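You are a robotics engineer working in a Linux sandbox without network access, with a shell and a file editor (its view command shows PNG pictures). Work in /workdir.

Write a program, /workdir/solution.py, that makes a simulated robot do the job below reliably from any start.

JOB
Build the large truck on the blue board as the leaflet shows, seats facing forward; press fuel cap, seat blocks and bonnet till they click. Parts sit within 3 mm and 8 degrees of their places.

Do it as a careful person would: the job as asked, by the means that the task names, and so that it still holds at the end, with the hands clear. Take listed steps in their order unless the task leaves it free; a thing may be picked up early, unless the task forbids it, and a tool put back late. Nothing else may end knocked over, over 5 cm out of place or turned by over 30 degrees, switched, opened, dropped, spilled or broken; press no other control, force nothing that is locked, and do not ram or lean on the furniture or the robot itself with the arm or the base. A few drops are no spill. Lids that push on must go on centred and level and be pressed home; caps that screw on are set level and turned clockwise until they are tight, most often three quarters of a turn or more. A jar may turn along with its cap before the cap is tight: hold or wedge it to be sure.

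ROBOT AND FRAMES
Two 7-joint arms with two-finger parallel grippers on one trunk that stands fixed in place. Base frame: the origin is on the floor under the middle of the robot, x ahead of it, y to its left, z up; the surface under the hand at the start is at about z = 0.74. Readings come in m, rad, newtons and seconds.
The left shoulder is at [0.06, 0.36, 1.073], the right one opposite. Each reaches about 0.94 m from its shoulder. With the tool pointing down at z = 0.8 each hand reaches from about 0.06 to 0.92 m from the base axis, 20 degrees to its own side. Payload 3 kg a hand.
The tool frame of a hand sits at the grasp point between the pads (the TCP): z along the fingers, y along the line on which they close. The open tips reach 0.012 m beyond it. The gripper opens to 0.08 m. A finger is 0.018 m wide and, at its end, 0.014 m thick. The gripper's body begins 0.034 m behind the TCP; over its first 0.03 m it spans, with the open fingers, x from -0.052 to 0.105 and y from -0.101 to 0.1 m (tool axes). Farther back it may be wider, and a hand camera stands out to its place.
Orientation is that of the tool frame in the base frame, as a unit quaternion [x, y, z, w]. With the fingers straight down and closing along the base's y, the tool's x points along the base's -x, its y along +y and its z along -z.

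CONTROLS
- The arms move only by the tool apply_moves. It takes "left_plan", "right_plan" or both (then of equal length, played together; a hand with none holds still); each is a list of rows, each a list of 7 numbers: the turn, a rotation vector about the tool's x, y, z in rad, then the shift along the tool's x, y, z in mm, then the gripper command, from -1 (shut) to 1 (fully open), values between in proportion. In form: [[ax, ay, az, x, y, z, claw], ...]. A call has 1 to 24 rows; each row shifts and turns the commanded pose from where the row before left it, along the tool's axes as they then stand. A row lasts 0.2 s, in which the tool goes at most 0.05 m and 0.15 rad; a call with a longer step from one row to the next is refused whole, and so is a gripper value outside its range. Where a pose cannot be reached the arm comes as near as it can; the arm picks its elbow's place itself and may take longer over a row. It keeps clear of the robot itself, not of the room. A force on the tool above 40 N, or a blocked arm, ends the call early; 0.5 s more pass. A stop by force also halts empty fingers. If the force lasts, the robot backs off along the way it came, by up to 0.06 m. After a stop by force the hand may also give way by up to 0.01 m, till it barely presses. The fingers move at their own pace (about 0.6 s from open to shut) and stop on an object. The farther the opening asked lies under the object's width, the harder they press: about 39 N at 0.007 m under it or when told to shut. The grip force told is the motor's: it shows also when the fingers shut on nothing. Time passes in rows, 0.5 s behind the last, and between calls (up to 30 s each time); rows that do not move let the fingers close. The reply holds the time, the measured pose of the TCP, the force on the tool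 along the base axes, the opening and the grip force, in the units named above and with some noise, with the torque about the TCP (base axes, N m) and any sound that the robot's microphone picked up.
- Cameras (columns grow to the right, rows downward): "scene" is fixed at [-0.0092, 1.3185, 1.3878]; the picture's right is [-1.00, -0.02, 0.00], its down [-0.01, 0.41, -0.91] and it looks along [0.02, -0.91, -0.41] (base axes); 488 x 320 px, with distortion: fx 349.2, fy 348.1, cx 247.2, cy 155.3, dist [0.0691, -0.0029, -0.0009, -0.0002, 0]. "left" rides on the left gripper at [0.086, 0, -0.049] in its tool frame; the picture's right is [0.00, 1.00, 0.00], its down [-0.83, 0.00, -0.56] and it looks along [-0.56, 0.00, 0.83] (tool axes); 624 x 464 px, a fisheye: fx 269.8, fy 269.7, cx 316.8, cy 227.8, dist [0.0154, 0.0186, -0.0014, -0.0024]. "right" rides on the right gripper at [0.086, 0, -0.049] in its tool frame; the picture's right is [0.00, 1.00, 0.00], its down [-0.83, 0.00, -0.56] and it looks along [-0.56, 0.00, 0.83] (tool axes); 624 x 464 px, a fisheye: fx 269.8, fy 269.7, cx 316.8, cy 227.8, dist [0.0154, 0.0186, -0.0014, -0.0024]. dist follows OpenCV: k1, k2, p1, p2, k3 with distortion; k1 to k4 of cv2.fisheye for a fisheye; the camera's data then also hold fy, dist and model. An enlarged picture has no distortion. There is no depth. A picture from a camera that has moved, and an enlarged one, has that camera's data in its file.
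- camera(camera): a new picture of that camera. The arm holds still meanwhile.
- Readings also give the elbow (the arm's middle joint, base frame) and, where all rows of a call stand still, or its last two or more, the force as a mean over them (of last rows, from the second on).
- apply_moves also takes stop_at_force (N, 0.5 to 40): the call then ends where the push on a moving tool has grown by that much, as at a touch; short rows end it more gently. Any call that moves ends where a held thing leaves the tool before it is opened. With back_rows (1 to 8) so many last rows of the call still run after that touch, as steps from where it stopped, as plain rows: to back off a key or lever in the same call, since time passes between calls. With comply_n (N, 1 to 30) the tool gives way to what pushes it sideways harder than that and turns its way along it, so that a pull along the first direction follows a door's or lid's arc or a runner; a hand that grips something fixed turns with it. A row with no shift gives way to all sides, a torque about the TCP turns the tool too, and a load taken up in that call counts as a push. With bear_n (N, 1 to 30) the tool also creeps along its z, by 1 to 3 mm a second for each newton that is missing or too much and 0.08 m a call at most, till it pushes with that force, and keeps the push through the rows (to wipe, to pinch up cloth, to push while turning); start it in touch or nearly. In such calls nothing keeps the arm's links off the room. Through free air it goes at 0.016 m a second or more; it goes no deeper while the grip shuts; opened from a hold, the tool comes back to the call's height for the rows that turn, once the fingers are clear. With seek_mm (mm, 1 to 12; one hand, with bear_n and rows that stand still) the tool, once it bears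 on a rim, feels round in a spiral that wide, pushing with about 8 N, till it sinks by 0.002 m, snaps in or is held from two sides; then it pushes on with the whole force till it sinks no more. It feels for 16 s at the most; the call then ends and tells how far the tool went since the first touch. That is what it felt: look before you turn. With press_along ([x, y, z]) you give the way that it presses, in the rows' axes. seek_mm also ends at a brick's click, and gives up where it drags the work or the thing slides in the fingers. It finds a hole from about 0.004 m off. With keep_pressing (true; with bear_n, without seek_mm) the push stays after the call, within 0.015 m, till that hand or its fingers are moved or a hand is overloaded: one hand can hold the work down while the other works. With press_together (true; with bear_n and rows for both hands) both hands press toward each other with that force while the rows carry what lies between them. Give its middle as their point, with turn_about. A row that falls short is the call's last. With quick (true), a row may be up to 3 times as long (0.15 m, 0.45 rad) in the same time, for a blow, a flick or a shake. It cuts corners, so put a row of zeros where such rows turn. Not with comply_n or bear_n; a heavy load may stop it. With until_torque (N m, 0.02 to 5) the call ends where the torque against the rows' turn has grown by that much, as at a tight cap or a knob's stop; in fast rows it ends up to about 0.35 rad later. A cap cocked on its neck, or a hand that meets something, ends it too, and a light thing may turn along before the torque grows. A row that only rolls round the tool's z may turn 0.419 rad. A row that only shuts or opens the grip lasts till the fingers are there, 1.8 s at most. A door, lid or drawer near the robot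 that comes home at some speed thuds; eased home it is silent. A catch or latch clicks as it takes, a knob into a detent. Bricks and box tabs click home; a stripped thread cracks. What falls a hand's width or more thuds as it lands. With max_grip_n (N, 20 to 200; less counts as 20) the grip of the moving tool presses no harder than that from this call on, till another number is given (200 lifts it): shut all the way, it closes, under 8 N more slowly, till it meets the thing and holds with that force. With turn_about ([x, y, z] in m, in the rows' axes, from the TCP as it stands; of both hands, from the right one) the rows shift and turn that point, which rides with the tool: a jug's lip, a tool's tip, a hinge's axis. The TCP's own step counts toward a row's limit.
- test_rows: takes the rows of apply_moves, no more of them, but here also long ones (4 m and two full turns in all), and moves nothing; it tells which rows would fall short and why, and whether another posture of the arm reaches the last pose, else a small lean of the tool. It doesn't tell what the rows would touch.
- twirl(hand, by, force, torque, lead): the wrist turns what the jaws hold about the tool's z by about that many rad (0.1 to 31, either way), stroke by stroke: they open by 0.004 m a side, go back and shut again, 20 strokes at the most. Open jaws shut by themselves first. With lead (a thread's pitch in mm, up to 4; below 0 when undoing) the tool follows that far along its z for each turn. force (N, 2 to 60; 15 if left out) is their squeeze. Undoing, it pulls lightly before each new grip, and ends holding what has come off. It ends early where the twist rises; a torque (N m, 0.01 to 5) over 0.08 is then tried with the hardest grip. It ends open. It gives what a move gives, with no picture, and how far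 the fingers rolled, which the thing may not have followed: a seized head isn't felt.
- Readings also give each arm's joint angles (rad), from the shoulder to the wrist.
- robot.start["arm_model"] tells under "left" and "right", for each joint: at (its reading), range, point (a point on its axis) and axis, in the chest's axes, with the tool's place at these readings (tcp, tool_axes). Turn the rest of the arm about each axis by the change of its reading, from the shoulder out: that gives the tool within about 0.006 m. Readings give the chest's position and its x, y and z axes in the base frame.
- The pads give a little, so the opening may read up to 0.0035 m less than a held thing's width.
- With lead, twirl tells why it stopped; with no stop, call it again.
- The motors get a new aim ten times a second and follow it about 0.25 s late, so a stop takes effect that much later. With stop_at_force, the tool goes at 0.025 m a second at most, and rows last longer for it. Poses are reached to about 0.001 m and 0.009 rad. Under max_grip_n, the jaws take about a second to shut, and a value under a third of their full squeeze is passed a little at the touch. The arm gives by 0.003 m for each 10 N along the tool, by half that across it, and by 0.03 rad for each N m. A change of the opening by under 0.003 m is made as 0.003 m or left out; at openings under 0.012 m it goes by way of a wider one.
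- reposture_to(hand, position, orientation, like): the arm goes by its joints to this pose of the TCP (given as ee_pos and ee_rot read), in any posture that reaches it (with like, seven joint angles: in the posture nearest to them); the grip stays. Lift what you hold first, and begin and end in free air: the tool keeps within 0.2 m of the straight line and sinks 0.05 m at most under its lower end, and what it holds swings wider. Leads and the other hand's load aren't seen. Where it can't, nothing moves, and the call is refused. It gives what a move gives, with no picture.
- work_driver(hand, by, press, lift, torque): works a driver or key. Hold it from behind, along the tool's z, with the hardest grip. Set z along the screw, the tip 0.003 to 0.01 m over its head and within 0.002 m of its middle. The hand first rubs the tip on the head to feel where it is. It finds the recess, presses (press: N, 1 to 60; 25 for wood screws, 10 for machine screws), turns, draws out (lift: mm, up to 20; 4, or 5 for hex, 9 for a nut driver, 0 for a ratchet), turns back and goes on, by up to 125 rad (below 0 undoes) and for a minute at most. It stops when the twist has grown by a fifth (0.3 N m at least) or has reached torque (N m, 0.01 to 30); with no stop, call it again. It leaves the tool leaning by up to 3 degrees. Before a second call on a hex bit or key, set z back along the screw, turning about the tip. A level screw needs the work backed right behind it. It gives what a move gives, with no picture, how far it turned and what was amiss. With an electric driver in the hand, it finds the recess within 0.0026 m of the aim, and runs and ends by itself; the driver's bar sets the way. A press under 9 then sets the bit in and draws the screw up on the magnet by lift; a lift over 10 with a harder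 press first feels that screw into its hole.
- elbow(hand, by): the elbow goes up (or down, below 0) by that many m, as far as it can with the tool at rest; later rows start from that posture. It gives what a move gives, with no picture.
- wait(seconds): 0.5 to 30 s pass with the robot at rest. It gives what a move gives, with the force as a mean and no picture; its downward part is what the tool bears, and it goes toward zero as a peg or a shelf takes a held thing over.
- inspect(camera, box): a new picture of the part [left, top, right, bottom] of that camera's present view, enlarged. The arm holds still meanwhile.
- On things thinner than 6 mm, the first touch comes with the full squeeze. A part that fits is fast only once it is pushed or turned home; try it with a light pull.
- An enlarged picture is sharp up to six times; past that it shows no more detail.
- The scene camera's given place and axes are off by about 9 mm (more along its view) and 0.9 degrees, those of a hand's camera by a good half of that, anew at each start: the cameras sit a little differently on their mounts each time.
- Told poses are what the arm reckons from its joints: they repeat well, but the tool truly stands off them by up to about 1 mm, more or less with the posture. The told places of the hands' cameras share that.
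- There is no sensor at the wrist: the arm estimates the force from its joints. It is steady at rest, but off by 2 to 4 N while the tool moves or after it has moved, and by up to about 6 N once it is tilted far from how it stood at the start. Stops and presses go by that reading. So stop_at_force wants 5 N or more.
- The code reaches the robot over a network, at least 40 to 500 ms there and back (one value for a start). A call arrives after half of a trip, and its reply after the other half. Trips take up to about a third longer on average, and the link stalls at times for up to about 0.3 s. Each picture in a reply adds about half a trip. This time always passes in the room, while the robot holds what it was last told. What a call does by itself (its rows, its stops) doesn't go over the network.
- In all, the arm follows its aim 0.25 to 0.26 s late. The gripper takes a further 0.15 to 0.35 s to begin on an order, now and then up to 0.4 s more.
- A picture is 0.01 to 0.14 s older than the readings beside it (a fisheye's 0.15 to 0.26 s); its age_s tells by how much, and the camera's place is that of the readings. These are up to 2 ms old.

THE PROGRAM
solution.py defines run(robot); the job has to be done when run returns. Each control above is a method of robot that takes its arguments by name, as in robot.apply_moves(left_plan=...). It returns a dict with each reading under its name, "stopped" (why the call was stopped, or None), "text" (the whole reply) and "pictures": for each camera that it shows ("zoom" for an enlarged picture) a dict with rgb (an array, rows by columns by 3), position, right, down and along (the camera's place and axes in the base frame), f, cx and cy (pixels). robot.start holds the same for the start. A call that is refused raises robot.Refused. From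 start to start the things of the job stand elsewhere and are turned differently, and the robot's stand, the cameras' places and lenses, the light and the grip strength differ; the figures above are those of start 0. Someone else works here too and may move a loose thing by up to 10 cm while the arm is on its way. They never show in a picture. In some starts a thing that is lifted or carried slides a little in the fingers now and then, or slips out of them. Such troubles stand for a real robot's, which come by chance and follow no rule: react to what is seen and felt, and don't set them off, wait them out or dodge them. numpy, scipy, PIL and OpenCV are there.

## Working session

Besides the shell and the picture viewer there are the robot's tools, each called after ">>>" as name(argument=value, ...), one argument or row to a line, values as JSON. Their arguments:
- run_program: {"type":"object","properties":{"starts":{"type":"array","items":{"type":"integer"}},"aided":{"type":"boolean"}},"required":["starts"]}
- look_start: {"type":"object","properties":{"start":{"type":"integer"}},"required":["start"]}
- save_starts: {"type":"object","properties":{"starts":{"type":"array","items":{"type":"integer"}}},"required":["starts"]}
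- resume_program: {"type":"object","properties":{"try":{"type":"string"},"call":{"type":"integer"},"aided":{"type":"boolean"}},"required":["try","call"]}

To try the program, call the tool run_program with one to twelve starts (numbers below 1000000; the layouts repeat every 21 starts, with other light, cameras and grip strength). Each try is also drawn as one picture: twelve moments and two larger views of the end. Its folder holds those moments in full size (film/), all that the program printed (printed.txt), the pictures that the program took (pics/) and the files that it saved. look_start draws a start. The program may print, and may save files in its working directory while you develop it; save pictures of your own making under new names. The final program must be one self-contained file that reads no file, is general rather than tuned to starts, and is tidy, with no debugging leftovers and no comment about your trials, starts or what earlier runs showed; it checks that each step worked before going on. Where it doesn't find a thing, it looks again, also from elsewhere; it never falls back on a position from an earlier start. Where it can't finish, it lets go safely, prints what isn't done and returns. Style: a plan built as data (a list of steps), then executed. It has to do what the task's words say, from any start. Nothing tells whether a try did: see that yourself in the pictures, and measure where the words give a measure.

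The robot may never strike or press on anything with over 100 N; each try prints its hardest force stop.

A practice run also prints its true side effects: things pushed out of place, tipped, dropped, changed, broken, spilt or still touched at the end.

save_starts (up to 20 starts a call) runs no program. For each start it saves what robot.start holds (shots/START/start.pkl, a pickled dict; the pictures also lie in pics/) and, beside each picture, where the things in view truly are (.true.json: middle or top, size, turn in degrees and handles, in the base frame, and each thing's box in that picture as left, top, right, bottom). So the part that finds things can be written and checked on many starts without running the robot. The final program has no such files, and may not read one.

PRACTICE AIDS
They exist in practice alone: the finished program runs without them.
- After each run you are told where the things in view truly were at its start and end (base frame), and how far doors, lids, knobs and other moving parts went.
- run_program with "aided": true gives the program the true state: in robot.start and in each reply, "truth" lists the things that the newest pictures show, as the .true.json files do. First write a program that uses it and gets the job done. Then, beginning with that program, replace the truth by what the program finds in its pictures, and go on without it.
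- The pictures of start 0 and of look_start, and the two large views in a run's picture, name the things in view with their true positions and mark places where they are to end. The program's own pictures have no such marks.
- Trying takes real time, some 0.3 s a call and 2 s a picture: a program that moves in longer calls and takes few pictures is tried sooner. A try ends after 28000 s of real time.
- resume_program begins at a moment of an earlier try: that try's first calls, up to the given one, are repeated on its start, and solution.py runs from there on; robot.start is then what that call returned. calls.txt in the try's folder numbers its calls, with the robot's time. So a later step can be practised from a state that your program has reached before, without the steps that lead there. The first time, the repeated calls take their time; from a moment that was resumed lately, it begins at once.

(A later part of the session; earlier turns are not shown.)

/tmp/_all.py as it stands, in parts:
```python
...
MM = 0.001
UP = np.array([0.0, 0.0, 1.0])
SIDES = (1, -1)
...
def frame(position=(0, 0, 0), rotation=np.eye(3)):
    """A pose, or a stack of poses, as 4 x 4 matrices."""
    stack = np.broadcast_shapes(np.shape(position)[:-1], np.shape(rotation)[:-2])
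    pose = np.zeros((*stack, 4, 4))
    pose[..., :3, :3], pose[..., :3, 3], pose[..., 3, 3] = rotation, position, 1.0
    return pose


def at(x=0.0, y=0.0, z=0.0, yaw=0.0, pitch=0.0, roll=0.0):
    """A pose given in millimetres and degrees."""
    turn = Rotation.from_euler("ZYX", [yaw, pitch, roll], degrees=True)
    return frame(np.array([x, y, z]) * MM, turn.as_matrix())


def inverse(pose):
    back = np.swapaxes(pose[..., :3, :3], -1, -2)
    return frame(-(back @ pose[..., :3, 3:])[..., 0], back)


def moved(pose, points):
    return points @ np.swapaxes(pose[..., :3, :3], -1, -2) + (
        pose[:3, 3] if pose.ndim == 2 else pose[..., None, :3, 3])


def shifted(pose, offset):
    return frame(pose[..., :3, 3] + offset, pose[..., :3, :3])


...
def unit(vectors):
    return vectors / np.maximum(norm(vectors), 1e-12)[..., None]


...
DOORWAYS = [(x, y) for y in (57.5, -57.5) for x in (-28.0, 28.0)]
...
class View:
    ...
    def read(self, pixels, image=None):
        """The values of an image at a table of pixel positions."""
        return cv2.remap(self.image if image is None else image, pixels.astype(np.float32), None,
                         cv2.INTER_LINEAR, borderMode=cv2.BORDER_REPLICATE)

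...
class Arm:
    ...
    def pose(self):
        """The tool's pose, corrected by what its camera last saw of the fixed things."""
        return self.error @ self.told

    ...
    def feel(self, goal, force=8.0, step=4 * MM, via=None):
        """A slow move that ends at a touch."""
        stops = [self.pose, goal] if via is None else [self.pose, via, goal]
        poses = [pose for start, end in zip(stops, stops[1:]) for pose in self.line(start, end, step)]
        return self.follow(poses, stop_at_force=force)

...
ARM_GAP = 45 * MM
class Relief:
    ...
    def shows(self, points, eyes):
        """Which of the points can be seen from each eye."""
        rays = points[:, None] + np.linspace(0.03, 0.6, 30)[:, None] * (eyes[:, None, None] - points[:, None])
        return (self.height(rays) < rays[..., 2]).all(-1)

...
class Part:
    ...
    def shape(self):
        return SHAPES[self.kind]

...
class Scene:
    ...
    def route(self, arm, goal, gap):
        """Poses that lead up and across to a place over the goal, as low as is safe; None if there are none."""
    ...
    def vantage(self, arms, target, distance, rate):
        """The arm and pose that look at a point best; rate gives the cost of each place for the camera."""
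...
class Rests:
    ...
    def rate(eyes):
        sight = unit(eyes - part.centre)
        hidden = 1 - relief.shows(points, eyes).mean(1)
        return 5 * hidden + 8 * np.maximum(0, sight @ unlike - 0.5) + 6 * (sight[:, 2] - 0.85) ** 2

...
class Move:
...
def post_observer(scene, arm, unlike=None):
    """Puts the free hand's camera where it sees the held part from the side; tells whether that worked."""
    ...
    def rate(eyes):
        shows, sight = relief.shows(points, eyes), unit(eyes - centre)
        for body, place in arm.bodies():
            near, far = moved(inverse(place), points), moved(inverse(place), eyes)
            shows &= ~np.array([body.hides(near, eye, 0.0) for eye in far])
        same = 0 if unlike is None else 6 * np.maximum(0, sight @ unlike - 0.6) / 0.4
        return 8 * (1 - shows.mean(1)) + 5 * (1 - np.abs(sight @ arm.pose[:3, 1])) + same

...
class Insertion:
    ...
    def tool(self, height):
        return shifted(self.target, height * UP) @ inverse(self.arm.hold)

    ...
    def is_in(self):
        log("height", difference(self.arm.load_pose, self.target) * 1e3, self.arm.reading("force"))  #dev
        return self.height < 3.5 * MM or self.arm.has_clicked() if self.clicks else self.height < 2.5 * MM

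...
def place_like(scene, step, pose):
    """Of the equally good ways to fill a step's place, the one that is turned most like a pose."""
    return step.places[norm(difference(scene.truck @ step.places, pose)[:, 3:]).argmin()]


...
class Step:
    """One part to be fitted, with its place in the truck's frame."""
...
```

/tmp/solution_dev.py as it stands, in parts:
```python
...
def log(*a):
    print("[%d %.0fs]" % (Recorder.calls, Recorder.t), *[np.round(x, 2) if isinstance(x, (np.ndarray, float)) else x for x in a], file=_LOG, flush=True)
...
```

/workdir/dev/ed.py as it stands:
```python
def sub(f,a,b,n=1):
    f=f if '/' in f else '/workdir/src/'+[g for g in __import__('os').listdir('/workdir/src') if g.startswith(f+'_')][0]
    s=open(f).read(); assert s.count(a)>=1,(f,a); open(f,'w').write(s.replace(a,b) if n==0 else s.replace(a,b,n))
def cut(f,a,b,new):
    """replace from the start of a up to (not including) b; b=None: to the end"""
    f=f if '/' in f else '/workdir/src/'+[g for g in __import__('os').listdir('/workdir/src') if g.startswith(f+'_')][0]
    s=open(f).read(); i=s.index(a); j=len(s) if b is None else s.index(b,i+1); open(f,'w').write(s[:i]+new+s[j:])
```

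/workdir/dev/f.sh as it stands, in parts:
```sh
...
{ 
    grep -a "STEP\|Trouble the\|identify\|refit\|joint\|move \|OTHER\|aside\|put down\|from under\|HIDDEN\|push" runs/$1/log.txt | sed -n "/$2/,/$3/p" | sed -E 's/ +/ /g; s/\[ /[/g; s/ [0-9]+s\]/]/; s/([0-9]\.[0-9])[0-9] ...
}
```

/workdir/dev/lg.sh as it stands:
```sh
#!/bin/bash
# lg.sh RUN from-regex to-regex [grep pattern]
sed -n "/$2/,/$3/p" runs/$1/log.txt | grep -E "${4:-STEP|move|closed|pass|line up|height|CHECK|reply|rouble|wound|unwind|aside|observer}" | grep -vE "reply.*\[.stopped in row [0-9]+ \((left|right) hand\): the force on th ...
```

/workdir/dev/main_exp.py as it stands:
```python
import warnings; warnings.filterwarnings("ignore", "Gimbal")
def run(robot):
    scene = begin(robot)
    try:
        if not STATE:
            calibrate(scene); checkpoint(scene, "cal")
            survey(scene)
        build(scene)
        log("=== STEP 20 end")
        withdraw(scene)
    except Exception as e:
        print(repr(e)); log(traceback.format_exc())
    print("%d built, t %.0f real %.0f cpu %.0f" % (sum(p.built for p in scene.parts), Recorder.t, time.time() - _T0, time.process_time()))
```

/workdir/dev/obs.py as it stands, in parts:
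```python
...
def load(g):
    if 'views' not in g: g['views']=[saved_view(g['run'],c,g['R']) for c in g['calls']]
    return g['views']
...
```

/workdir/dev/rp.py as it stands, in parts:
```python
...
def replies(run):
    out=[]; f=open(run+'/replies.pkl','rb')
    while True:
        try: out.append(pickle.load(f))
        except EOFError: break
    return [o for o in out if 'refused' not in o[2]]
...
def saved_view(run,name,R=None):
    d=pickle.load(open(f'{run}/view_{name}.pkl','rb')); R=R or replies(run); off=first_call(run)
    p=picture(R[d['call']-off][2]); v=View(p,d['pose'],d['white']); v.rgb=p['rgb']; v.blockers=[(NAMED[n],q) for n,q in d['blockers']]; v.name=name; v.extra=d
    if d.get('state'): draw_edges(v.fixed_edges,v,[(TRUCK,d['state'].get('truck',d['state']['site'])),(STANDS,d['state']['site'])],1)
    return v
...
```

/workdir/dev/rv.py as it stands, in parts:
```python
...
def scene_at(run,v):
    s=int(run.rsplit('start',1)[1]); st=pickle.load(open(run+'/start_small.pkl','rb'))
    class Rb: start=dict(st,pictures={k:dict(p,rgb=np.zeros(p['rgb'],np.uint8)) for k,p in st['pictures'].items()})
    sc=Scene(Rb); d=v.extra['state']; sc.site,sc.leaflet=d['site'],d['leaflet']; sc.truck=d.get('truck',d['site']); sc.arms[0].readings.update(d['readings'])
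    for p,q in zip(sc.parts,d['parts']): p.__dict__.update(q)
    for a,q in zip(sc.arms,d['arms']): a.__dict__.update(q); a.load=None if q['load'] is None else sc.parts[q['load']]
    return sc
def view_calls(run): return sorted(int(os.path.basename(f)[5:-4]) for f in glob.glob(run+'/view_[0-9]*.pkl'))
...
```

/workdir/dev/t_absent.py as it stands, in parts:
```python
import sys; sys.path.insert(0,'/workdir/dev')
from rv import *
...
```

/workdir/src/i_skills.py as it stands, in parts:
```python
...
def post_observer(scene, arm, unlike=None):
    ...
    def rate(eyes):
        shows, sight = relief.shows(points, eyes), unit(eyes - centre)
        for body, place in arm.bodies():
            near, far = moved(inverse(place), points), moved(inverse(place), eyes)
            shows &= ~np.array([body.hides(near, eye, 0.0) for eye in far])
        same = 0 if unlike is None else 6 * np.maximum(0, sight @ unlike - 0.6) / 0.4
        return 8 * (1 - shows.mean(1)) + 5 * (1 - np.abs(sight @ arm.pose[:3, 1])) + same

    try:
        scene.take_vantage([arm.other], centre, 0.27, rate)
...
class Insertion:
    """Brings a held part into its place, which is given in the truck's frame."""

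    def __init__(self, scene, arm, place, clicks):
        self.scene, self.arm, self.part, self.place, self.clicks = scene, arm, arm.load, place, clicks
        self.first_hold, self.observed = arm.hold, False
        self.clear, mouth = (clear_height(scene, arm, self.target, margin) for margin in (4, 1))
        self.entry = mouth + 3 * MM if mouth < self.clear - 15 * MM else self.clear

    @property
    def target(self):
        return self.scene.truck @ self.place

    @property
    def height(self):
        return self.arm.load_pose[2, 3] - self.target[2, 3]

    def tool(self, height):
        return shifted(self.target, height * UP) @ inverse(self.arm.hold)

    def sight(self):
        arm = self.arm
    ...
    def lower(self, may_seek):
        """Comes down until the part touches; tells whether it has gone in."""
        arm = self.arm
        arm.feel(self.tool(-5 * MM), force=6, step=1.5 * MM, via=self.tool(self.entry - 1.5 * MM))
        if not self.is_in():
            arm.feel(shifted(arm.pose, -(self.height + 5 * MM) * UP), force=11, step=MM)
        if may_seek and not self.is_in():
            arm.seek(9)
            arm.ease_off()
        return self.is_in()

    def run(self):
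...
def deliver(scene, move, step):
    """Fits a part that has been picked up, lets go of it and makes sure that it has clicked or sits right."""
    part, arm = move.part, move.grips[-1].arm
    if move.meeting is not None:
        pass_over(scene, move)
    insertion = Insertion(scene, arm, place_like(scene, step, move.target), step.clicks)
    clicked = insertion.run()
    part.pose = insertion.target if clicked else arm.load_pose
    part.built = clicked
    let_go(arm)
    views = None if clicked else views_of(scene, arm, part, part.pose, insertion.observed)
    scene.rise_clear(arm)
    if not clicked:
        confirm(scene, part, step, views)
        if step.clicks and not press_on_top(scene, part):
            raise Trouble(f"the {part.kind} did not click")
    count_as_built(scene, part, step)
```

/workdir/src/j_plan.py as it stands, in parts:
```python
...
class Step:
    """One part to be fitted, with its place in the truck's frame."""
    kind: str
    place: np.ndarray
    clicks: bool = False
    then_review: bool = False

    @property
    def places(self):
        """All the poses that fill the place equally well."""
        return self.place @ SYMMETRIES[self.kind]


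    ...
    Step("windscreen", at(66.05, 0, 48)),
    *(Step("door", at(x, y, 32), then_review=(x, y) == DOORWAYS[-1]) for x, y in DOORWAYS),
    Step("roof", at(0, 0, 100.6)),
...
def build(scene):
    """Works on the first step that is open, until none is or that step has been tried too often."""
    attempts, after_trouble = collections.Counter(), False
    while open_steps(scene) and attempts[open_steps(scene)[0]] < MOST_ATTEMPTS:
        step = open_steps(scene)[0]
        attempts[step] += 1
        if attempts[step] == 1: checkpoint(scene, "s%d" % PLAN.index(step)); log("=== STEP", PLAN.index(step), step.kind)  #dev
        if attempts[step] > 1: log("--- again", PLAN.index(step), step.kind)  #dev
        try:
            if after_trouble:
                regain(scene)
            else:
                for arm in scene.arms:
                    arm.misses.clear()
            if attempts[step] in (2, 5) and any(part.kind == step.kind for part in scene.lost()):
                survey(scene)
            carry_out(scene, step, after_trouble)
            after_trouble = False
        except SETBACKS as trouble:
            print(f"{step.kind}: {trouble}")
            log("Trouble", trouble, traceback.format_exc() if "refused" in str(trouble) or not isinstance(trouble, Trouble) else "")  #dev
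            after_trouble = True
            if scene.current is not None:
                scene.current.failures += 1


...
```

```bash
cd /workdir; cat src/e_scene.py
```

```text
# ---------------------------------------------------------------- what is where, and moving through it

ARM_GAP = 45 * MM


class Relief:
    """A height map of the scene, kept with several safety margins."""
    MARGINS = np.array([0, 1, 2, 4, 8, 20])
    SIZE = np.array([900, 1400])

    def __init__(self, site, rasters):
        self.first = np.round(site[:2, 3] / MM).astype(int) - [400, 700]
        self.table = site[2, 3] + TABLE_LEVEL * MM
        self.heights = np.full(self.SIZE, self.table, np.float32)
        for _, top, first in rasters:
            start = first - self.first
            low, high = np.clip(start, 0, self.SIZE), np.clip(start + top.shape, 0, self.SIZE)
            if (high > low).all():
                window = self.heights[low[0]:high[0], low[1]:high[1]]
                np.maximum(window, top[tuple(map(slice, low - start, high - start))], window)
        kernels = [cv2.getStructuringElement(form, (3, 3)) for form in (cv2.MORPH_CROSS, cv2.MORPH_RECT)]
        grown, self.levels = self.heights, []
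        for margin in range(1, self.MARGINS[-1] + 1):
            grown = cv2.dilate(grown, kernels[margin % 2])
            if margin in self.MARGINS:
                self.levels.append((grown + 0.8 * margin * MM).ravel())

    def cells(self, points):
        index = (points[..., :2] / MM + 0.5).astype(int) - self.first - (points[..., :2] < 0)
        x, y = (np.clip(index[..., k], 0, self.SIZE[k] - 1) for k in (0, 1))
        return x * self.SIZE[1] + y

    def height(self, points):
        return self.heights.ravel()[self.cells(points)]

    def shows(self, points, eyes):
        """Which of the points can be seen from each eye."""
        rays = points[:, None] + np.linspace(0.03, 0.6, 30)[:, None] * (eyes[:, None, None] - points[:, None])
        return (self.height(rays) < rays[..., 2]).all(-1)

    def room(self, points):
        """The margin in millimetres that each set of points keeps."""
        cells = self.cells(points)
        return self.MARGINS[sum((level[cells] <= points[..., 2]).all(-1).astype(int) for level in self.levels)]


@dataclass(eq=False)
class Part:
    kind: str
    pose: np.ndarray = None
    taken_from: np.ndarray = None
    last_seen: np.ndarray = None
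    built: bool = False
    failures: int = 0
    not_at: tuple = ()

    @property
    def shape(self):
        return SHAPES[self.kind]

    @property
    def centre(self):
        return moved(self.pose, self.shape.centre)

    def lose(self, point):
        self.not_at += () if self.pose is None else (self.pose,)
        self.pose, self.last_seen = None, point


class Scene:
    """The fixed things, the parts and the arms. A part has no pose while it is held or lost."""
    BALL = LINK_RADIUS * unit(np.array([*np.eye(3), *-np.eye(3), *itertools.product(SIDES, SIDES, [-1])]))

    def __init__(self, robot):
        readings, sounds = dict(robot.start), []
        self.arms = left, right = [Arm(robot, hand, readings, sounds) for hand in ("left", "right")]
        left.other, right.other = right, left
        self.site = self.truck = self.leaflet = self.current = None
        self.parts = [Part(kind) for kind, count in COUNTS.items() for _ in range(count)]
        self.rasters = {}

    def lying(self, kind=None):
        """The parts, or those of one kind, that lie somewhere known."""
        return [part for part in self.parts if part.pose is not None and kind in (None, part.kind)]

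    def loose_things(self, without=None):
        """The parts that lie or are held somewhere known, as (shape, pose) pairs."""
        lying = [(part.shape, part.pose) for part in self.lying() if part is not without]
        return lying + [(arm.load.shape, arm.load_pose) for arm in self.arms if arm.load not in (None, without)]

    def lost(self):
        return [part for part in self.parts if part.pose is None and all(part is not arm.load for arm in self.arms)]

    def free_arms(self):
        return [arm for arm in self.arms if not arm.load]

    def obstacles(self, without=None):
        return [(TRUCK, self.truck), (STANDS, self.site), *self.loose_things(without)]

    def is_on_table(self, points):
        """Whether a part could lie at level positions: not beyond the table's edge or the leaflet's foot."""
        points = np.concatenate([points[..., :2], np.full_like(points[..., :1], self.site[2, 3])], -1)
        possible = moved(inverse(self.site), points)[..., 1] > TABLE_EDGE * MM - 0.01
        if self.leaflet is not None:
            possible &= LEAFLET.distance(moved(inverse(self.leaflet), points)) > 0
        return possible

    def relief(self, *without):
        things = {TRUCK: self.truck, STANDS: self.site, BOARD: self.site}
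        things.update({LEAFLET_ZONE: self.site} if self.leaflet is None else {LEAFLET: self.leaflet})
        things.update({part: part.pose for part in self.lying() if part not in without})
        for thing, pose in things.items():
            shape = thing.shape if isinstance(thing, Part) else thing
            if thing not in self.rasters or norm(moved(pose - self.rasters[thing][0], shape.corners)).max() > 0.3 * MM:
                self.rasters[thing] = pose, shape.raster(pose)
        return Relief(self.site, [self.rasters[thing][1] for thing in things])

    def move_truck(self, pose):
        for part in self.parts:
            if part.built:
                part.pose = pose @ inverse(self.truck) @ part.pose
        self.truck = pose

    @staticmethod
    def hand_points(arm, opening=None):
        """Points on the hand and on what it holds, in the tool's frame."""
        load = [moved(arm.hold, arm.load.shape.hull_points)] if arm.load else []
        return np.vstack([PALM_POINTS, finger_points(arm.opening if opening is None else opening), *load])

    def gap_to_other(self, arm, poses, joints):
        """How near the arm comes to the other one at each pose."""
        other = arm.other
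        links, other_links = arm.links(joints), other.links()[0]
        points, other_points = moved(poses, self.hand_points(arm)[::5]), moved(other.pose, self.hand_points(other)[::5])
        gaps = [norm(links[:, :, None] - other_links).min((1, 2)) - 2 * LINK_RADIUS,
                norm(links[:, :, None] - other_points).min((1, 2)) - LINK_RADIUS,
                norm(points[:, :, None] - other_links).min((1, 2)) - LINK_RADIUS]
        bodies = other.bodies() + ([(other.load.shape, other.load_pose)] if other.load else [])
        return np.min(gaps + [shape.distance(moved(inverse(pose), points)).min(1) for shape, pose in bodies], 0)

    def arm_is_clear(self, arm, joints, relief):
        """For rows of joint angles: whether the arm keeps off the scene and off the other arm's base."""
        links, base = arm.links(joints), arm.other.pivots[0, :2]
        palm = moved(arm.chain(joints)[0], PALM.corners)
        off_base = (norm(links[..., :2] - base).min(1) > 0.205) & (norm(palm[..., :2] - base).min(1) > 0.14)
        return off_base & (relief.room((links[:, :, None] + self.BALL).reshape(len(joints), -1, 3)) >= 20)

    def route(self, arm, goal, gap):
        """Poses that lead up and across to a place over the goal, as low as is safe; None if there are none."""
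        start, points, relief = arm.pose, self.hand_points(arm), self.relief()
        first_gap = min(gap, self.gap_to_other(arm, start[None], arm.reading("joint angles")[None])[0] - 10 * MM)
        for lift, inward in itertools.product(np.arange(0, 0.32, 0.025), (0, 0.12, -0.12)):
            level = min(start[2, 3], goal[2, 3]) + lift
            first, last = (shifted(pose, max(0, level - pose[2, 3]) * UP) for pose in (start, goal))
            across = arm.line(first, last)
            if inward:
                middle = shifted(across[len(across) // 2], (-inward, 0, 0))
                across = arm.line(first, middle) + arm.line(middle, last)
            stretches = zip([first, *across], across)
            checked = np.array([pose for a, b in stretches for pose in [a, *arm.line(a, b, 15 * MM)]])
            if relief.room(moved(checked, points)).min() < 20:
                continue
            rise = arm.line(start, first, 30 * MM) + [first] if first[2, 3] > start[2, 3] + MM else []
            poses = np.array(rise + across + arm.line(last, goal, 25 * MM))
            joints, awkward = arm.solve(poses)
            leaving = norm(poses[:, :3, 3] - start[:3, 3]) < 0.1
            if (np.isfinite(awkward) & self.arm_is_clear(arm, joints, relief) | leaving).all():
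                if (self.gap_to_other(arm, poses, joints) > np.where(leaving, first_gap, gap)).all():
                    return rise + across + [last]
        return None

    def sink(self, arm, start, goal):
        """Comes down to a goal from over it, by feel once it is near anything."""
        poses = np.array([start, *arm.line(start, goal, 5 * MM)])
        near = poses[self.relief().room(moved(poses, self.hand_points(arm))) >= 20].reshape(-1, 4, 4)[-1:]
        for pose in near:
            stopped = not arm.is_at(pose, 2 * MM) and arm.follow([start, *arm.line(start, pose, 20 * MM), pose])
            if stopped:
                return stopped
        return not arm.is_at(goal, 2 * MM) and arm.feel(goal, step=5 * MM)

    def go(self, arm, goal, gap):
        """Takes the tool to a pose in free air if there is a way; tells whether it got there."""
        poses = self.route(arm, goal, gap)
        if poses is None:
            return False
        stopped = arm.follow(poses)
        if not stopped and arm.is_at(poses[-1], 12 * MM):
            sag = arm.links(arm.solve(poses[-1][None])[0])[0, 0, 2] - arm.links()[0, 0, 2]
            if sag > 0.06:
                arm.call("elbow", hand=arm.hand, by=float(sag))
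            stopped = self.sink(arm, poses[-1], goal)
        if stopped and not (arm.is_at(goal, 4 * MM) and (not arm.load or arm.grips(arm.width))):
            raise Trouble(f"the {arm.hand} hand was stopped: {stopped}")
        return arm.is_at(goal, 4 * MM)

    def travel(self, arm, goal, gaps=(ARM_GAP,), may_clear=True):
        """Takes the tool to a pose; the arm is unwound and the other one makes way if that is needed."""
        unwindings, may_clear = 2, may_clear and not arm.other.load
        while True:
            start = arm.pose
            arrived = any(self.go(arm, goal, gap) for gap in gaps)
            if unwindings and arm.is_wound_up(stuck=not arrived and not (may_clear and arm.is_at(start, MM))):
                unwindings = unwindings - 1 if self.unwind(arm) else 0
            elif arrived:
                return
            elif may_clear:
                may_clear, unwindings = False, max(1, unwindings)
                self.park(arm.other)
            else:
                arm.misses.append(goal)
                raise Trouble(f"the {arm.hand} hand has no clear way")

    def home(self, arm):
        return frame((0.42, 0.7 * arm.side, self.site[2, 3] + 0.32), pointing(30 * arm.side))

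    def park(self, arm):
        if not arm.is_at(self.home(arm), 0.02):
            self.travel(arm, self.home(arm), (ARM_GAP, 5 * MM), may_clear=False)

    def swing_to(self, arm, pose):
        """Goes by the joints to a pose, in the arm's usual posture, if the way is clear; tells whether it did."""
        (usual,), (awkward,) = arm.solve(pose[None])
        joints, relief = np.linspace(arm.reading("joint angles"), usual, 40), self.relief()
        poses = arm.chain(joints)[0]
        if np.isinf(awkward) or relief.room(moved(shifted(poses, -0.03 * UP), self.hand_points(arm))).min() < 20:
            return False
        if not self.arm_is_clear(arm, joints, relief).all() or self.gap_to_other(arm, poses, joints).min() < ARM_GAP:
            return False
        told = inverse(arm.error) @ pose
        try:
            arm.call("reposture_to", hand=arm.hand, position=told[:3, 3].tolist(),
                     orientation=Rotation.from_matrix(told[:3, :3]).as_quat().tolist(), like=usual.tolist())
        except Trouble:
            log("swing", traceback.format_exc().splitlines()[-1])  #dev
            return False
        return True

    def unwind(self, arm):
        """Rises until there is room for the arm to swing back into its usual posture; tells whether it has."""
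        log("unwind", arm.hand, arm.reading("joint angles"))  #dev
        for _ in range(6):
            if self.swing_to(arm, arm.pose) or self.swing_to(arm, self.home(arm)):
                log("unwound", arm.hand, _, arm.pose[:3, 3], arm.reading("joint angles"))  #dev
                return True
            if arm.pose[2, 3] < self.site[2, 3] + 0.35:
                arm.glide(shifted(arm.pose, 0.06 * UP))
        return False

    def way_up(self, arm):
        """How far the tool has to rise to be well clear of everything."""
        points = np.vstack([self.hand_points(arm), self.hand_points(arm, FULL_OPENING)])
        heights = np.arange(0, 0.2, 0.005)
        return heights[np.argmax(self.relief().room(moved(shifted(arm.pose, heights[:, None] * UP), points)) >= 20)]

    def rise_clear(self, arm):
        height = self.way_up(arm)
        if height:
            arm.glide(shifted(arm.pose, height * UP), settle=0)

    def look(self, arm, target, radius):
        """A view round a point from where the arm is, set right by the fixed things in it."""
        camera = arm.pose @ arm.mount
        across = unit(np.cross(target - camera[:3, 3], camera[:3, :2].T))
        view = arm.picture(target + radius * np.vstack([across, -across]))
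        told = view.pose
        truck = locate(view, self.site, self.truck, self.loose_things(), arm.told[:3, 3])
        if truck.count > 60:
            self.move_truck(truck.pose)
        arm.error = view.pose @ inverse(told)
        view.blockers = arm.blockers()
        draw_edges(view.fixed_edges, view, [(TRUCK, self.truck), (STANDS, self.site)], 1)
        log("look", arm.hand, truck.score, truck.count, truck.tries, difference(arm.pose, arm.told) * 1e3, (difference(self.truck, self.site) * 1e3)[[0, 1, 5]]); save_view(view, scene=self)  #dev
        return view

    def vantage(self, arms, target, distance, rate):
        """The arm and pose that look at a point best; rate gives the cost of each place for the camera."""
        slants = [(0, 0)] + [(slant, azimuth) for slant in (15, 30, 45, 56, 66) for azimuth in range(0, 360, 30)]
        eyes = target + distance * np.array([at(yaw=azimuth, pitch=slant)[:3, 2] for slant, azimuth in slants])
        rotations = np.array([pointing(yaw, pitch) for yaw in range(0, 360, 30) for pitch in (-35, -15, 0, 20)])
        rated, relief, choices = np.repeat(rate(eyes), len(rotations)), self.relief(), []
        for arm in arms:
            poses = arm.camera_at(eyes[:, None], rotations).reshape(-1, 4, 4)
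            sight = unit((inverse(poses @ arm.mount) @ np.r_[target, 1])[:, :3])
            off_centre = np.hypot(sight[:, 0] / 0.55, (sight[:, 1] + 0.22) / 0.36)
            turn = np.abs(arm.unwound(poses)[1] - arm.unwound(arm.pose)[1])
            cost = rated + 0.5 * off_centre ** 2 + 0.25 * turn + 2 * norm(poses[:, :3, 3] - arm.pose[:3, 3])
            cost += 10 * max(0, -arm.side * target[1])
            index = np.flatnonzero((off_centre < 1) & (sight[:, 2] > 0) & np.isfinite(cost))
            index = index[relief.room(moved(poses[index], self.hand_points(arm)[::3])) >= 20]
            index = index[np.argsort(cost[index])[:250]]
            if len(index):
                joints, awkward = arm.solve(poses[index])
                crowded = self.gap_to_other(arm, poses[index], joints) < ARM_GAP + 15 * MM
                usable = self.arm_is_clear(arm, joints, relief) & (~crowded | (arm.other.load is None))
                cost = np.where(usable, cost[index] + awkward + crowded, np.inf)
                choices.append((cost.min(), arm, poses[index[cost.argmin()]]))
        cost, arm, pose = min(choices, key=lambda choice: choice[0], default=(np.inf, None, None))
        if not np.isfinite(cost):
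            raise Trouble("no camera gets a view of the place")
        return arm, pose

    def take_vantage(self, arms, target, distance, rate):
        """Brings a camera to a good place, farther off if need be, and returns its arm."""
        for farther in (1, 1.2, 1.35):
            try:
                arm, pose = self.vantage(arms, target, farther * distance, rate)
                self.travel(arm, pose)
                return arm
            except Trouble:
                log("no vantage", farther, traceback.format_exc().splitlines()[-1])  #dev
                continue
        raise Trouble("no camera gets a view of the place")

    def view_of(self, target, distance, radius, rate):
        """Takes a view from a good place with a free hand."""
        return self.look(self.take_vantage(self.free_arms(), target, distance, rate), target, radius)
```

```bash
cd /workdir; export OMP_NUM_THREADS=1 OPENBLAS_NUM_THREADS=1; cat > /tmp/ob.py <<'E'
import sys; sys.path.insert(0,'/workdir/dev')
from rv import *
import re
for name in sys.argv[1:]:
    run='runs/'+name; R=replies(run); C=view_calls(run)
    t=open(run+'/log.txt').read()
    out=[]
    for m in re.split(r'=== STEP ',t)[1:]:
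        k=int(m.split()[0])
        if k not in (5,12,13,14,15,16,17): continue
        l=[x for x in m.splitlines() if '] line up' in x][0]; c=int(re.match(r'\[(\d+)',l).group(1))
        cs=[x for x in C if x<=c][-2:]
        v=saved_view(run,cs[0],R); sc=scene_at(run,v)
        arm=[a for a in sc.arms if a.load]
        if not arm: out.append(f'{k}:-'); continue
        arm=arm[0]; s=unit(v.eye-moved(arm.load_pose,arm.load.shape.centre))
        out.append(f'{k}:{arm.hand[0]} {abs(s@arm.pose[:3,1]):.2f}')
    print(name, sc.site[:2,3].round(3), out)
E
python3 /tmp/ob.py 032_start16 032_start15 032_start14 032_start12 028_start10 028_start11 028_start13
```

```text
032_start16 [0.67 0.01] ['5:l 0.91', '12:l 0.91', '13:l 0.91', '14:l 0.03', '15:l 0.43', '16:l 0.02', '17:l 0.02']
032_start15 [0.47 0.12] ['5:r 0.91', '12:l 0.92', '13:l 0.91', '14:l 0.47', '15:l 0.47', '16:l 0.46', '17:l 0.46']
032_start14 [0.67 0.01] ['5:l 0.91', '12:l 0.91', '13:l 0.91', '14:l 0.01', '15:l 0.45', '16:l 0.00', '17:l 0.46']
032_start12 [ 0.52 -0.09] ['5:r 0.91', '12:l 0.91', '13:l 0.91', '14:l 0.45', '15:l 0.45', '16:l 0.47', '17:l 0.47']
028_start10 [0.62 0.07] ['5:l 0.91', '12:l 0.72', '13:l 0.91', '14:l 0.45', '15:l 0.46', '16:l 0.00', '17:l 0.01']
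028_start11 [0.52 0.07] ['5:l 0.91', '12:l 0.91', '13:l 0.91', '14:l 0.42', '15:l 0.47', '16:l 0.46', '17:l 0.43']
028_start13 [0.56 0.01] ['5:l 0.91', '12:l 0.91', '13:l 0.91', '14:l 0.03', '15:l 0.49', '16:l 0.04', '17:l 0.03']
```

```bash
cd /workdir; export OMP_NUM_THREADS=1 OPENBLAS_NUM_THREADS=1; cp -r src /tmp/src_032; PYTHONPATH=dev python3 - <<'E'
from ed import *
sub('i','''        same = 0 if unlike is None else 6 * np.maximum(0, sight @ unlike - 0.6) / 0.4
        return 8 * (1 - shows.mean(1)) + 5 * (1 - np.abs(sight @ arm.pose[:3, 1])) + same
''','''        same = 0 if unlike is None else 6 * np.maximum(0, sight @ unlike - 0.6) / 0.4
        edge_on = np.interp(np.abs(sight @ arm.pose[:3, 1]), (0, 0.35, 1), (9, 3.25, 0))
        return 8 * (1 - shows.mean(1)) + edge_on + same
''')
E
python3 dev/build.py dev/main_exp.py; cat > /tmp/ob2.py <<'E'
import sys; sys.path.insert(0,'/workdir/dev')
from rv import *
import re
for name in sys.argv[1:]:
    run='runs/'+name; R=replies(run); C=view_calls(run)
    t=open(run+'/log.txt').read()
    out=[]
    for m in re.split(r'=== STEP ',t)[1:]:
        k=int(m.split()[0])
        if k not in (14,15,16,17): continue
        l=[x for x in m.splitlines() if '] line up' in x][0]; c=int(re.match(r'\[(\d+)',l).group(1))
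        cs=[x for x in C if x<=c][-2:]
        v=saved_view(run,cs[0],R); sc=scene_at(run,v)
        arm=[a for a in sc.arms if a.load][0]
        def tv(arms,target,distance,rate):
            for far in (1,1.2,1.35):
                a,pose=sc.vantage(arms,target,far*distance,rate)
                eye=(pose@a.mount)[:3,3]; s=unit(eye-target)
                out.append(f'{k}:{far} {abs(s@arm.pose[:3,1]):.2f} {s.round(2)} r{rate(eye[None])[0]:.1f} route {sc.route(a,pose,ARM_GAP) is not None}')
                break
        sc.take_vantage=tv
        post_observer(sc,arm)
    print(name, sc.site[:2,3].round(3), *out,sep='\n  ')
E
python3 /tmp/ob2.py 032_start16 032_start14 028_start10 028_start13 032_start12
```

```text
2618 lines
032_start16
  [0.67 0.01]
  14:1 0.45 [-0.46 -0.79  0.41] r5.6 route True
  15:1 0.45 [-0.46 -0.79  0.41] r5.1 route True
  16:1 0.46 [ 0.46 -0.79  0.41] r5.6 route True
  17:1 0.46 [ 0.46 -0.79  0.41] r5.1 route True
032_start14
  [0.67 0.01]
  14:1 0.45 [-0.46 -0.79  0.41] r5.7 route True
  15:1 0.46 [-0.46 -0.79  0.41] r5.3 route True
  16:1 0.46 [ 0.46 -0.79  0.41] r5.5 route True
  17:1 0.46 [-0.46 -0.79  0.41] r5.5 route True
028_start10
  [0.62 0.07]
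  14:1 0.45 [-0.46 -0.79  0.41] r5.6 route True
  15:1 0.46 [-0.46 -0.79  0.41] r5.1 route True
  16:1 0.45 [-0.46 -0.79  0.41] r5.7 route True
  17:1 0.45 [-0.46 -0.79  0.41] r5.5 route True
028_start13
  [0.56 0.01]
  14:1 0.45 [ 0.46 -0.79  0.41] r5.3 route True
  15:1 0.46 [-0.46 -0.79  0.41] r4.9 route True
  16:1 0.45 [ 0.46 -0.79  0.41] r5.5 route True
  17:1 0.45 [ 0.46 -0.79  0.41] r5.3 route True
032_start12
  [ 0.52 -0.09]
  14:1 0.47 [-0.46 -0.79  0.41] r5.6 route True
  15:1 0.46 [-0.46 -0.79  0.41] r5.4 route True
  16:1 0.45 [ 0.46 -0.79  0.41] r5.8 route True
  17:1 0.45 [ 0.46 -0.79  0.41] r5.3 route True
```

```bash
cd /workdir; export OMP_NUM_THREADS=1 OPENBLAS_NUM_THREADS=1; PYTHONPATH=dev python3 - <<'E'
from ed import *
sub('i','''    """Brings a held part into its place, which is given in the truck's frame."""

    def __init__(self, scene, arm, place, clicks):
        self.scene, self.arm, self.part, self.place, self.clicks = scene, arm, arm.load, place, clicks
        self.first_hold, self.observed = arm.hold, False
''','''    """Brings a held part into its place, which is given in the truck's frame."""

    def __init__(self, scene, arm, place, step):
        self.scene, self.arm, self.part, self.place = scene, arm, arm.load, place
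        self.clicks, self.swerve = step.clicks, step.swerve
        self.first_hold, self.observed = arm.hold, False
''')
sub('i','''    def tool(self, height):
        return shifted(self.target, height * UP) @ inverse(self.arm.hold)
''','''    def tool(self, height):
        swerve = self.scene.truck[:3, 0] * self.swerve * (height > self.entry + MM)
        return shifted(self.target, height * UP + swerve) @ inverse(self.arm.hold)
''')
sub('i','''        """Comes down until the part touches; tells whether it has gone in."""''','''        """Comes down until the part touches, if need be again a little to either side; tells whether it has gone in."""''')
sub('i','''force=11, step=MM)
        if may_seek''','''force=11, step=MM)
        for aside in np.outer(SIDES, MM * unit(np.cross(arm.pose[:3, 1], UP))):
            if not self.is_in():
                over, under = (shifted(self.tool(height), aside) for height in (self.height + 3 * MM, -5 * MM))
                arm.feel(under, step=1.5 * MM, via=over)
        if may_seek''')
sub('i','place_like(scene, step, move.target), step.clicks)','place_like(scene, step, move.target), step)')
sub('j','''    """One part to be fitted, with its place in the truck's frame."""
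    kind: str
    place: np.ndarray
    clicks: bool = False
''','''    """One part to be fitted, with its place in the truck's frame.

    Until it is just over its place the part keeps off a close neighbour by a swerve along the truck.
    """
    kind: str
    place: np.ndarray
    clicks: bool = False
    swerve: float = 0.0
''')
sub('j','''    *(Step("door", at(x, y, 32), then_review=(x, y) == DOORWAYS[-1]) for x, y in DOORWAYS),''','''    *(Step("door", at(x, y, 32), swerve=-np.sign(x) * 1.5 * MM, then_review=(x, y) == DOORWAYS[-1])
      for x, y in DOORWAYS),''')
E
python3 dev/lint.py; cat dev/main_exp.py | head -40; python3 dev/build.py dev/main_exp.py runs/032_start16/cp_s14.pkl
```

```text
once: ['__getattr__', 'base64', 'zlib', 'numpy']
import warnings; warnings.filterwarnings("ignore", "Gimbal")
def run(robot):
    scene = begin(robot)
    try:
        if not STATE:
            calibrate(scene); checkpoint(scene, "cal")
            survey(scene)
        build(scene)
        log("=== STEP 20 end")
        withdraw(scene)
    except Exception as e:
        print(repr(e)); log(traceback.format_exc())
    print("%d built, t %.0f real %.0f cpu %.0f" % (sum(p.built for p in scene.parts), Recorder.t, time.time() - _T0, time.process_time()))
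resume at call 519
2629 lines
```

>>> resume_program(
  try="032_start16",
  call=519,
)

```text
start 16: the program ran to its end; ended at 4383 s after 1105 calls; force stops 0; side effects: lorry door on the floor; picture: runs/033_start16/film.png
truly, at the start (base frame, m): black dashboard middle [0.517, 0.467, 0.769], turned -118.0 degrees; green truck seat middle [0.491, -0.092, 0.76], turned 94.0 degrees; green truck seat middle [0.55, 0.072, 0.772], turned 12.0 degrees; green truck seat middle [0.615, 0.24, 0.766], turned -4.0 degrees; green truck seat middle [0.707, -0.24, 0.76], turned -180.0 degrees; grey engine block middle [0.775, -0.341, 0.754], turned -42.0 degrees; truck windscreen middle [0.555, 0.396, 0.774], turned -90.0 degrees; cab back panel middle [0.555, 0.309, 0.774], turned -90.0 degrees; cab door panel middle [0.75, 0.37, 0.781], turned -90.0 degrees; cab door panel middle [0.75, 0.26, 0.781], turned -90.0 degrees; cab door panel middle [0.685, 0.37, 0.781], turned -90.0 degrees; cab door panel middle [0.685, 0.26, 0.781], turned -90.0 degrees; cab roof middle [0.552, -0.323, 0.756], turned -90.0 degrees; large spare tyre middle [0.675, -0.343, 0.755], turned -90.0 degrees; red fuel cap middle [0.495, -0.01, 0.752], turned -123.0 degrees; slotted seat block middle [0.732, -0.276, 0.754], turned 125.0 degrees
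truly, at the end (base frame, m): black dashboard middle [0.672, -0.029, 0.804], turned -89.0 degrees; green truck seat middle [0.642, 0.053, 0.813], turned -88.0 degrees; green truck seat middle [0.698, 0.054, 0.813], turned -88.0 degrees; green truck seat middle [0.643, 0.005, 0.813], turned -88.0 degrees; green truck seat middle [0.699, 0.006, 0.813], turned -88.0 degrees; grey engine block middle [0.674, -0.091, 0.8], turned 91.0 degrees; truck windscreen middle [0.673, -0.046, 0.822], turned -89.0 degrees; cab back panel middle [0.669, 0.077, 0.822], turned -89.0 degrees; cab door panel middle [0.502, -0.123, 0.747], turned 178.0 degrees; cab door panel middle [0.763, -0.23, 0.747], turned -26.0 degrees; cab door panel middle [0.377, 0.009, 0.002], turned -125.0 degrees; cab door panel middle [0.729, -0.011, 0.813], turned -89.0 degrees; cab roof middle [0.603, -0.365, 0.756], turned 0.0 degrees; large spare tyre middle [0.752, -0.386, 0.755], turned 89.0 degrees; red fuel cap middle [0.618, 0.102, 0.818], turned -152.0 degrees; slotted seat block middle [0.644, 0.005, 0.786], turned 91.0 degrees
door: the door was not where it had been
door: the door was not where it had been
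door: the door was not where it had been
door: the door was not where it had been
door: the door was not where it had been
door: the door was not where it had been
door: the door was not where it had been
door: the door was not where it had been
door: the door was not where it had been
door: the door sits badly
door: the door was not where it had been
door: the left hand did not get hold of the door
door: the door was not where it had been
door: the door was not where it had been
door: the door was not where it had been
door: the dashboard sits badly
dashboard: there is no way to grasp the dashboard
door: the door was not where it had been
door: the door did not stay in its place
door: the door was not where it had been
door: the door was not where it had been
door: the door was not where it had been
door: the door was not where it had been
door: the door slipped out of the fingers
door: the door was not where it had been
door: the door was not where it had been
door: there is no way to grasp the door
door: there is no way to grasp the door
door: there is no way to grasp the door
door: there is no way to grasp the door
15 built, t 4383 real 4409 cpu 1439
```

```bash
cd /workdir; W=190 bash dev/lg.sh 033_start16 "STEP 14 " "STEP 19 " "STEP|move|closed|pass|line up|height|CHECK|reply|rouble|wound|aside|refit|identify|again" | head -90
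```

```text
[519] === STEP 14 door
[521] refit door 0.3 [-3.5 3.8 -6.9 0.5 82.2 -15.68]
[521] move 0.4 [('left', 4, ([0., -0., 59., -180., 0., -180.]))]
[526] refit door 0.5 [1.1 2.5 0.0 32.3 1.9 -0.94]
[528] closed 4.3 4.0 [0 -0 0.3 0 -1.9 -0 ] 21.0
[535] line up [0.3 -0.3 86.8 -1.7 8.5 0.87]
[538] line up [0.0 -2 78.0 5.5 -2.4 -5.07]
[541] line up [0.4 1.1 34.5 -0.1 -6.9 4.32]
[542] height [-0.3 -0.7 29.8 -0.1 1.5 -2.8 ] [0.8 1.6 2.4]
[543] height [0.4 -0.8 29.7 -4.3 -2.7 -5.59] [0.7 1.4 1 ]
[544] height [-0.0 -0.6 29.7 4.1 -2.6 4.28] [-2.2 -1.5 1 ]
[546] height [-0 0.2 0.1 8.3 1.5 5.65] [0.9 1.3 1 ]
[552] CHECK door 0.5 0.5 177 [0.2 -0.2 0.2 4.0 -0.4 1.93]
[552] === STEP 15 door
[555] refit door 0.0 False
[555] Trouble the door was not where it had been 
[555] --- again 15 door
[563] identify door True 0.3 [-357.5 25.4 0.5 -179.1 1.0 1.02]
[567] CHECK dashboard 0.2 0.2 664 [0.0 -0.2 -0.1 8.4 0.1 6.42]
[567] CHECK seat 0.2 0.2 771 [0.2 -0.0 0.4 -0.6 -3.6 5.01]
[567] CHECK seat 0.2 0.2 879 [0.4 0.1 -0.0 -1.4 -2.4 5.93]
[567] CHECK seat 0.2 0.2 794 [-0.0 -0.8 0.5 -13.4 2.8 1.37]
[567] CHECK seat 0.2 0.2 847 [0.3 -0.1 0.3 -6.9 3.8 25.07]
[567] CHECK back panel 0.4 0.3 457 [-0.0 -0.8 -0.8 8.1 2.3 0.42]
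[567] CHECK windscreen 0.2 0.3 801 [-1.3 0.7 5.5 -143.0 34.7 -14.03]
[571] CHECK windscreen 0.6 0.6 459 [0.3 -0.2 -0.1 -25.3 1.3 0.48]
[571] CHECK door 0.4 0.4 276 [0.0 -0.1 -0.1 -0.1 3.9 2.37]
[573] refit door 0.3 [-0.2 -0.4 0.7 71.8 67.3 1.6 ]
[573] move 0.8 [('left', 4, ([-4., 0., 64., -180., 0., -180.]))]
[578] refit door 0.3 [1 -0.7 0.6 -5.4 5.9 45.88]
[580] closed 4.1 4.0 [-0.6 0 0.0 0 -3.9 -0 ] 20.5
[588] line up [-2.5 0.6 88.1 0.1 -2.5 -15.97]
[591] line up [0.1 1.7 77.3 -0.6 3.8 -0.73]
[594] line up [0.6 -0.8 34.9 1.4 -7.9 6.35]
[596] height [0.1 0.4 0.6 1.5 3.3 6.28] [-1.3 -0.5 2.1]
[602] CHECK door 0.6 0.6 150 [0.1 -0.6 0.2 1.2 -7.0 3.53]
[602] === STEP 16 door
[604] refit door 0.2 [0.4 -0.4 0.5 30.7 7.9 3.04]
[604] move 0.3 [('left', 4, ([0., 0., 64., -180., 0., -180.]))]
[609] refit door 0.3 [-1.1 1.0 -0.2 38.2 35.5 43.86]
[611] closed 4.1 4.0 [0.6 -0 0.1 0 -3.2 -0 ] 21.0
[618] line up [0.7 1.0 88.7 -4.0 3.3 -6.38]
[621] line up [-0.0 -0.8 77 11.2 3.7 2.26]
[624] line up [-0.5 -0.4 34.9 -1.7 7.2 1.49]
[626] height [0.1 0.7 0.7 -1.7 -1.2 1.49] [-1.6 -0.3 2.3]
[632] CHECK door 0.6 0.6 189 [0.0 0.0 -0.1 -2.3 4.8 1.18]
[632] === STEP 17 door
[634] refit door 0.3 [-3.9 -0.2 -1.0 30.1 -204.6 3116.4 ]
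[636] refit door 0.1 [-0.4 0.1 -0.3 -1.9 19.3 -15.88]
[636] Trouble the door was not where it had been 
[636] --- again 17 door
[644] identify door True 0.5 [-355.4 26.9 72.9 179.7 1.1 -176.85]
[649] CHECK dashboard 0.4 0.4 642 [0.2 0.5 -0.4 16.8 0.4 3.76]
[649] CHECK seat 0.4 0.4 740 [0.4 0.1 0.1 -0.0 -3.4 2.09]
[649] CHECK seat 0.3 0.3 820 [0.2 0.2 0.0 2.3 -2.1 1.08]
[649] CHECK seat 0.3 0.3 788 [0.4 -0.2 0.1 -1.4 -2.2 -2.66]
[649] CHECK seat 0.3 0.3 843 [0.2 0.2 0.0 -1.1 2.3 0.76]
[649] CHECK back panel 0.4 0.4 432 [-0.0 -0.7 -1.0 4.6 2.1 0.64]
[649] CHECK windscreen 0.5 0.5 529 [0.2 -0.2 -0.2 -4.3 2.0 -0.48]
[649] CHECK door 0.5 0.5 276 [0.1 -0.4 -0.3 -3.4 -0.4 -2.77]
[649] CHECK door 0.5 0.5 313 [-0.0 0.0 -0.2 3.0 1.7 -0.34]
[649] CHECK door 0.5 0.5 326 [0.0 0.1 -0.4 -3.1 6.2 -3.17]
[651] refit door 0.4 [1.0 0.9 -0.1 41.7 30.0 -22.47]
[653] refit door 0.3 [0.1 0.8 0.4 161.8 44.7 3134.66]
[653] aside door left 4.0 0.0 [0 0 64 -180 0 -180.]
[658] refit door 0.2 [-0.3 -0.1 0.4 2.9 2.1 -7.83]
[660] closed 4.1 4.0 [-0.4 -0 -0.0 -0 1.1 0 ] 20.5
[670] reply left [-1.7 0.1 0.9] ['heard: thud, thud']
[672] refit door 0.0 [2.3 0.0 1.0 9.2 -67.3 -17.3 ]
[672] Trouble the door was not where it had been 
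[672] --- again 17 door
[683] identify door True 0.3 [139.8 -50.0 70.6 89.7 -2.6 0.33]
[689] CHECK dashboard 0.4 0.4 630 [0.2 0.3 0.3 15.3 -2.8 3.63]
[689] CHECK seat 0.3 0.3 755 [-0.1 -0.2 1.2 4.1 -2.5 6.13]
[689] CHECK seat 0.3 0.3 830 [0.3 0.0 0.5 7.8 -5.4 -2.66]
[689] CHECK seat 0.3 0.3 789 [0.1 -0.5 0.9 0.5 -2.2 -6.71]
[689] CHECK seat 0.3 0.3 840 [0.2 0.0 0.4 -0.8 1.6 -1.23]
[689] CHECK back panel 0.4 0.4 435 [-0.0 -0.7 -1.1 3.6 2.6 1.37]
[689] CHECK windscreen 0.4 0.4 531 [0.5 -0.3 0.5 -5.3 -2.5 0.15]
[689] CHECK door 0.4 0.4 276 [0.2 -0.7 -0.3 -2.2 -0.5 1.95]
[689] CHECK door 0.5 0.5 328 [0.1 0.0 -0.1 6.3 -1.1 -1.41]
[689] CHECK door 0.5 0.4 326 [0.0 -0.1 -0.3 -3.8 6.6 -2.55]
[691] refit door 0.1 [0.0 -0.7 -0.5 3.2 44.0 -11.56]
[691] Trouble the door was not where it had been 
[691] --- again 17 door
[699] identify door True 0.3 [44.5 38.6 156.6 -179 -0.8 177.77]
[704] CHECK dashboard 0.4 0.4 568 [0.3 0.9 -0.3 25.2 -1.5 3.44]
[704] CHECK seat 0.3 0.3 751 [0.4 0.1 0.1 -0.3 -2.7 3.73]
[704] CHECK seat 0.3 0.3 826 [0.3 0.2 0.0 1.9 -2.3 2.23]
[704] CHECK seat 0.3 0.3 790 [0.4 -0.2 0.1 -1.9 -1.7 -0.92]
```

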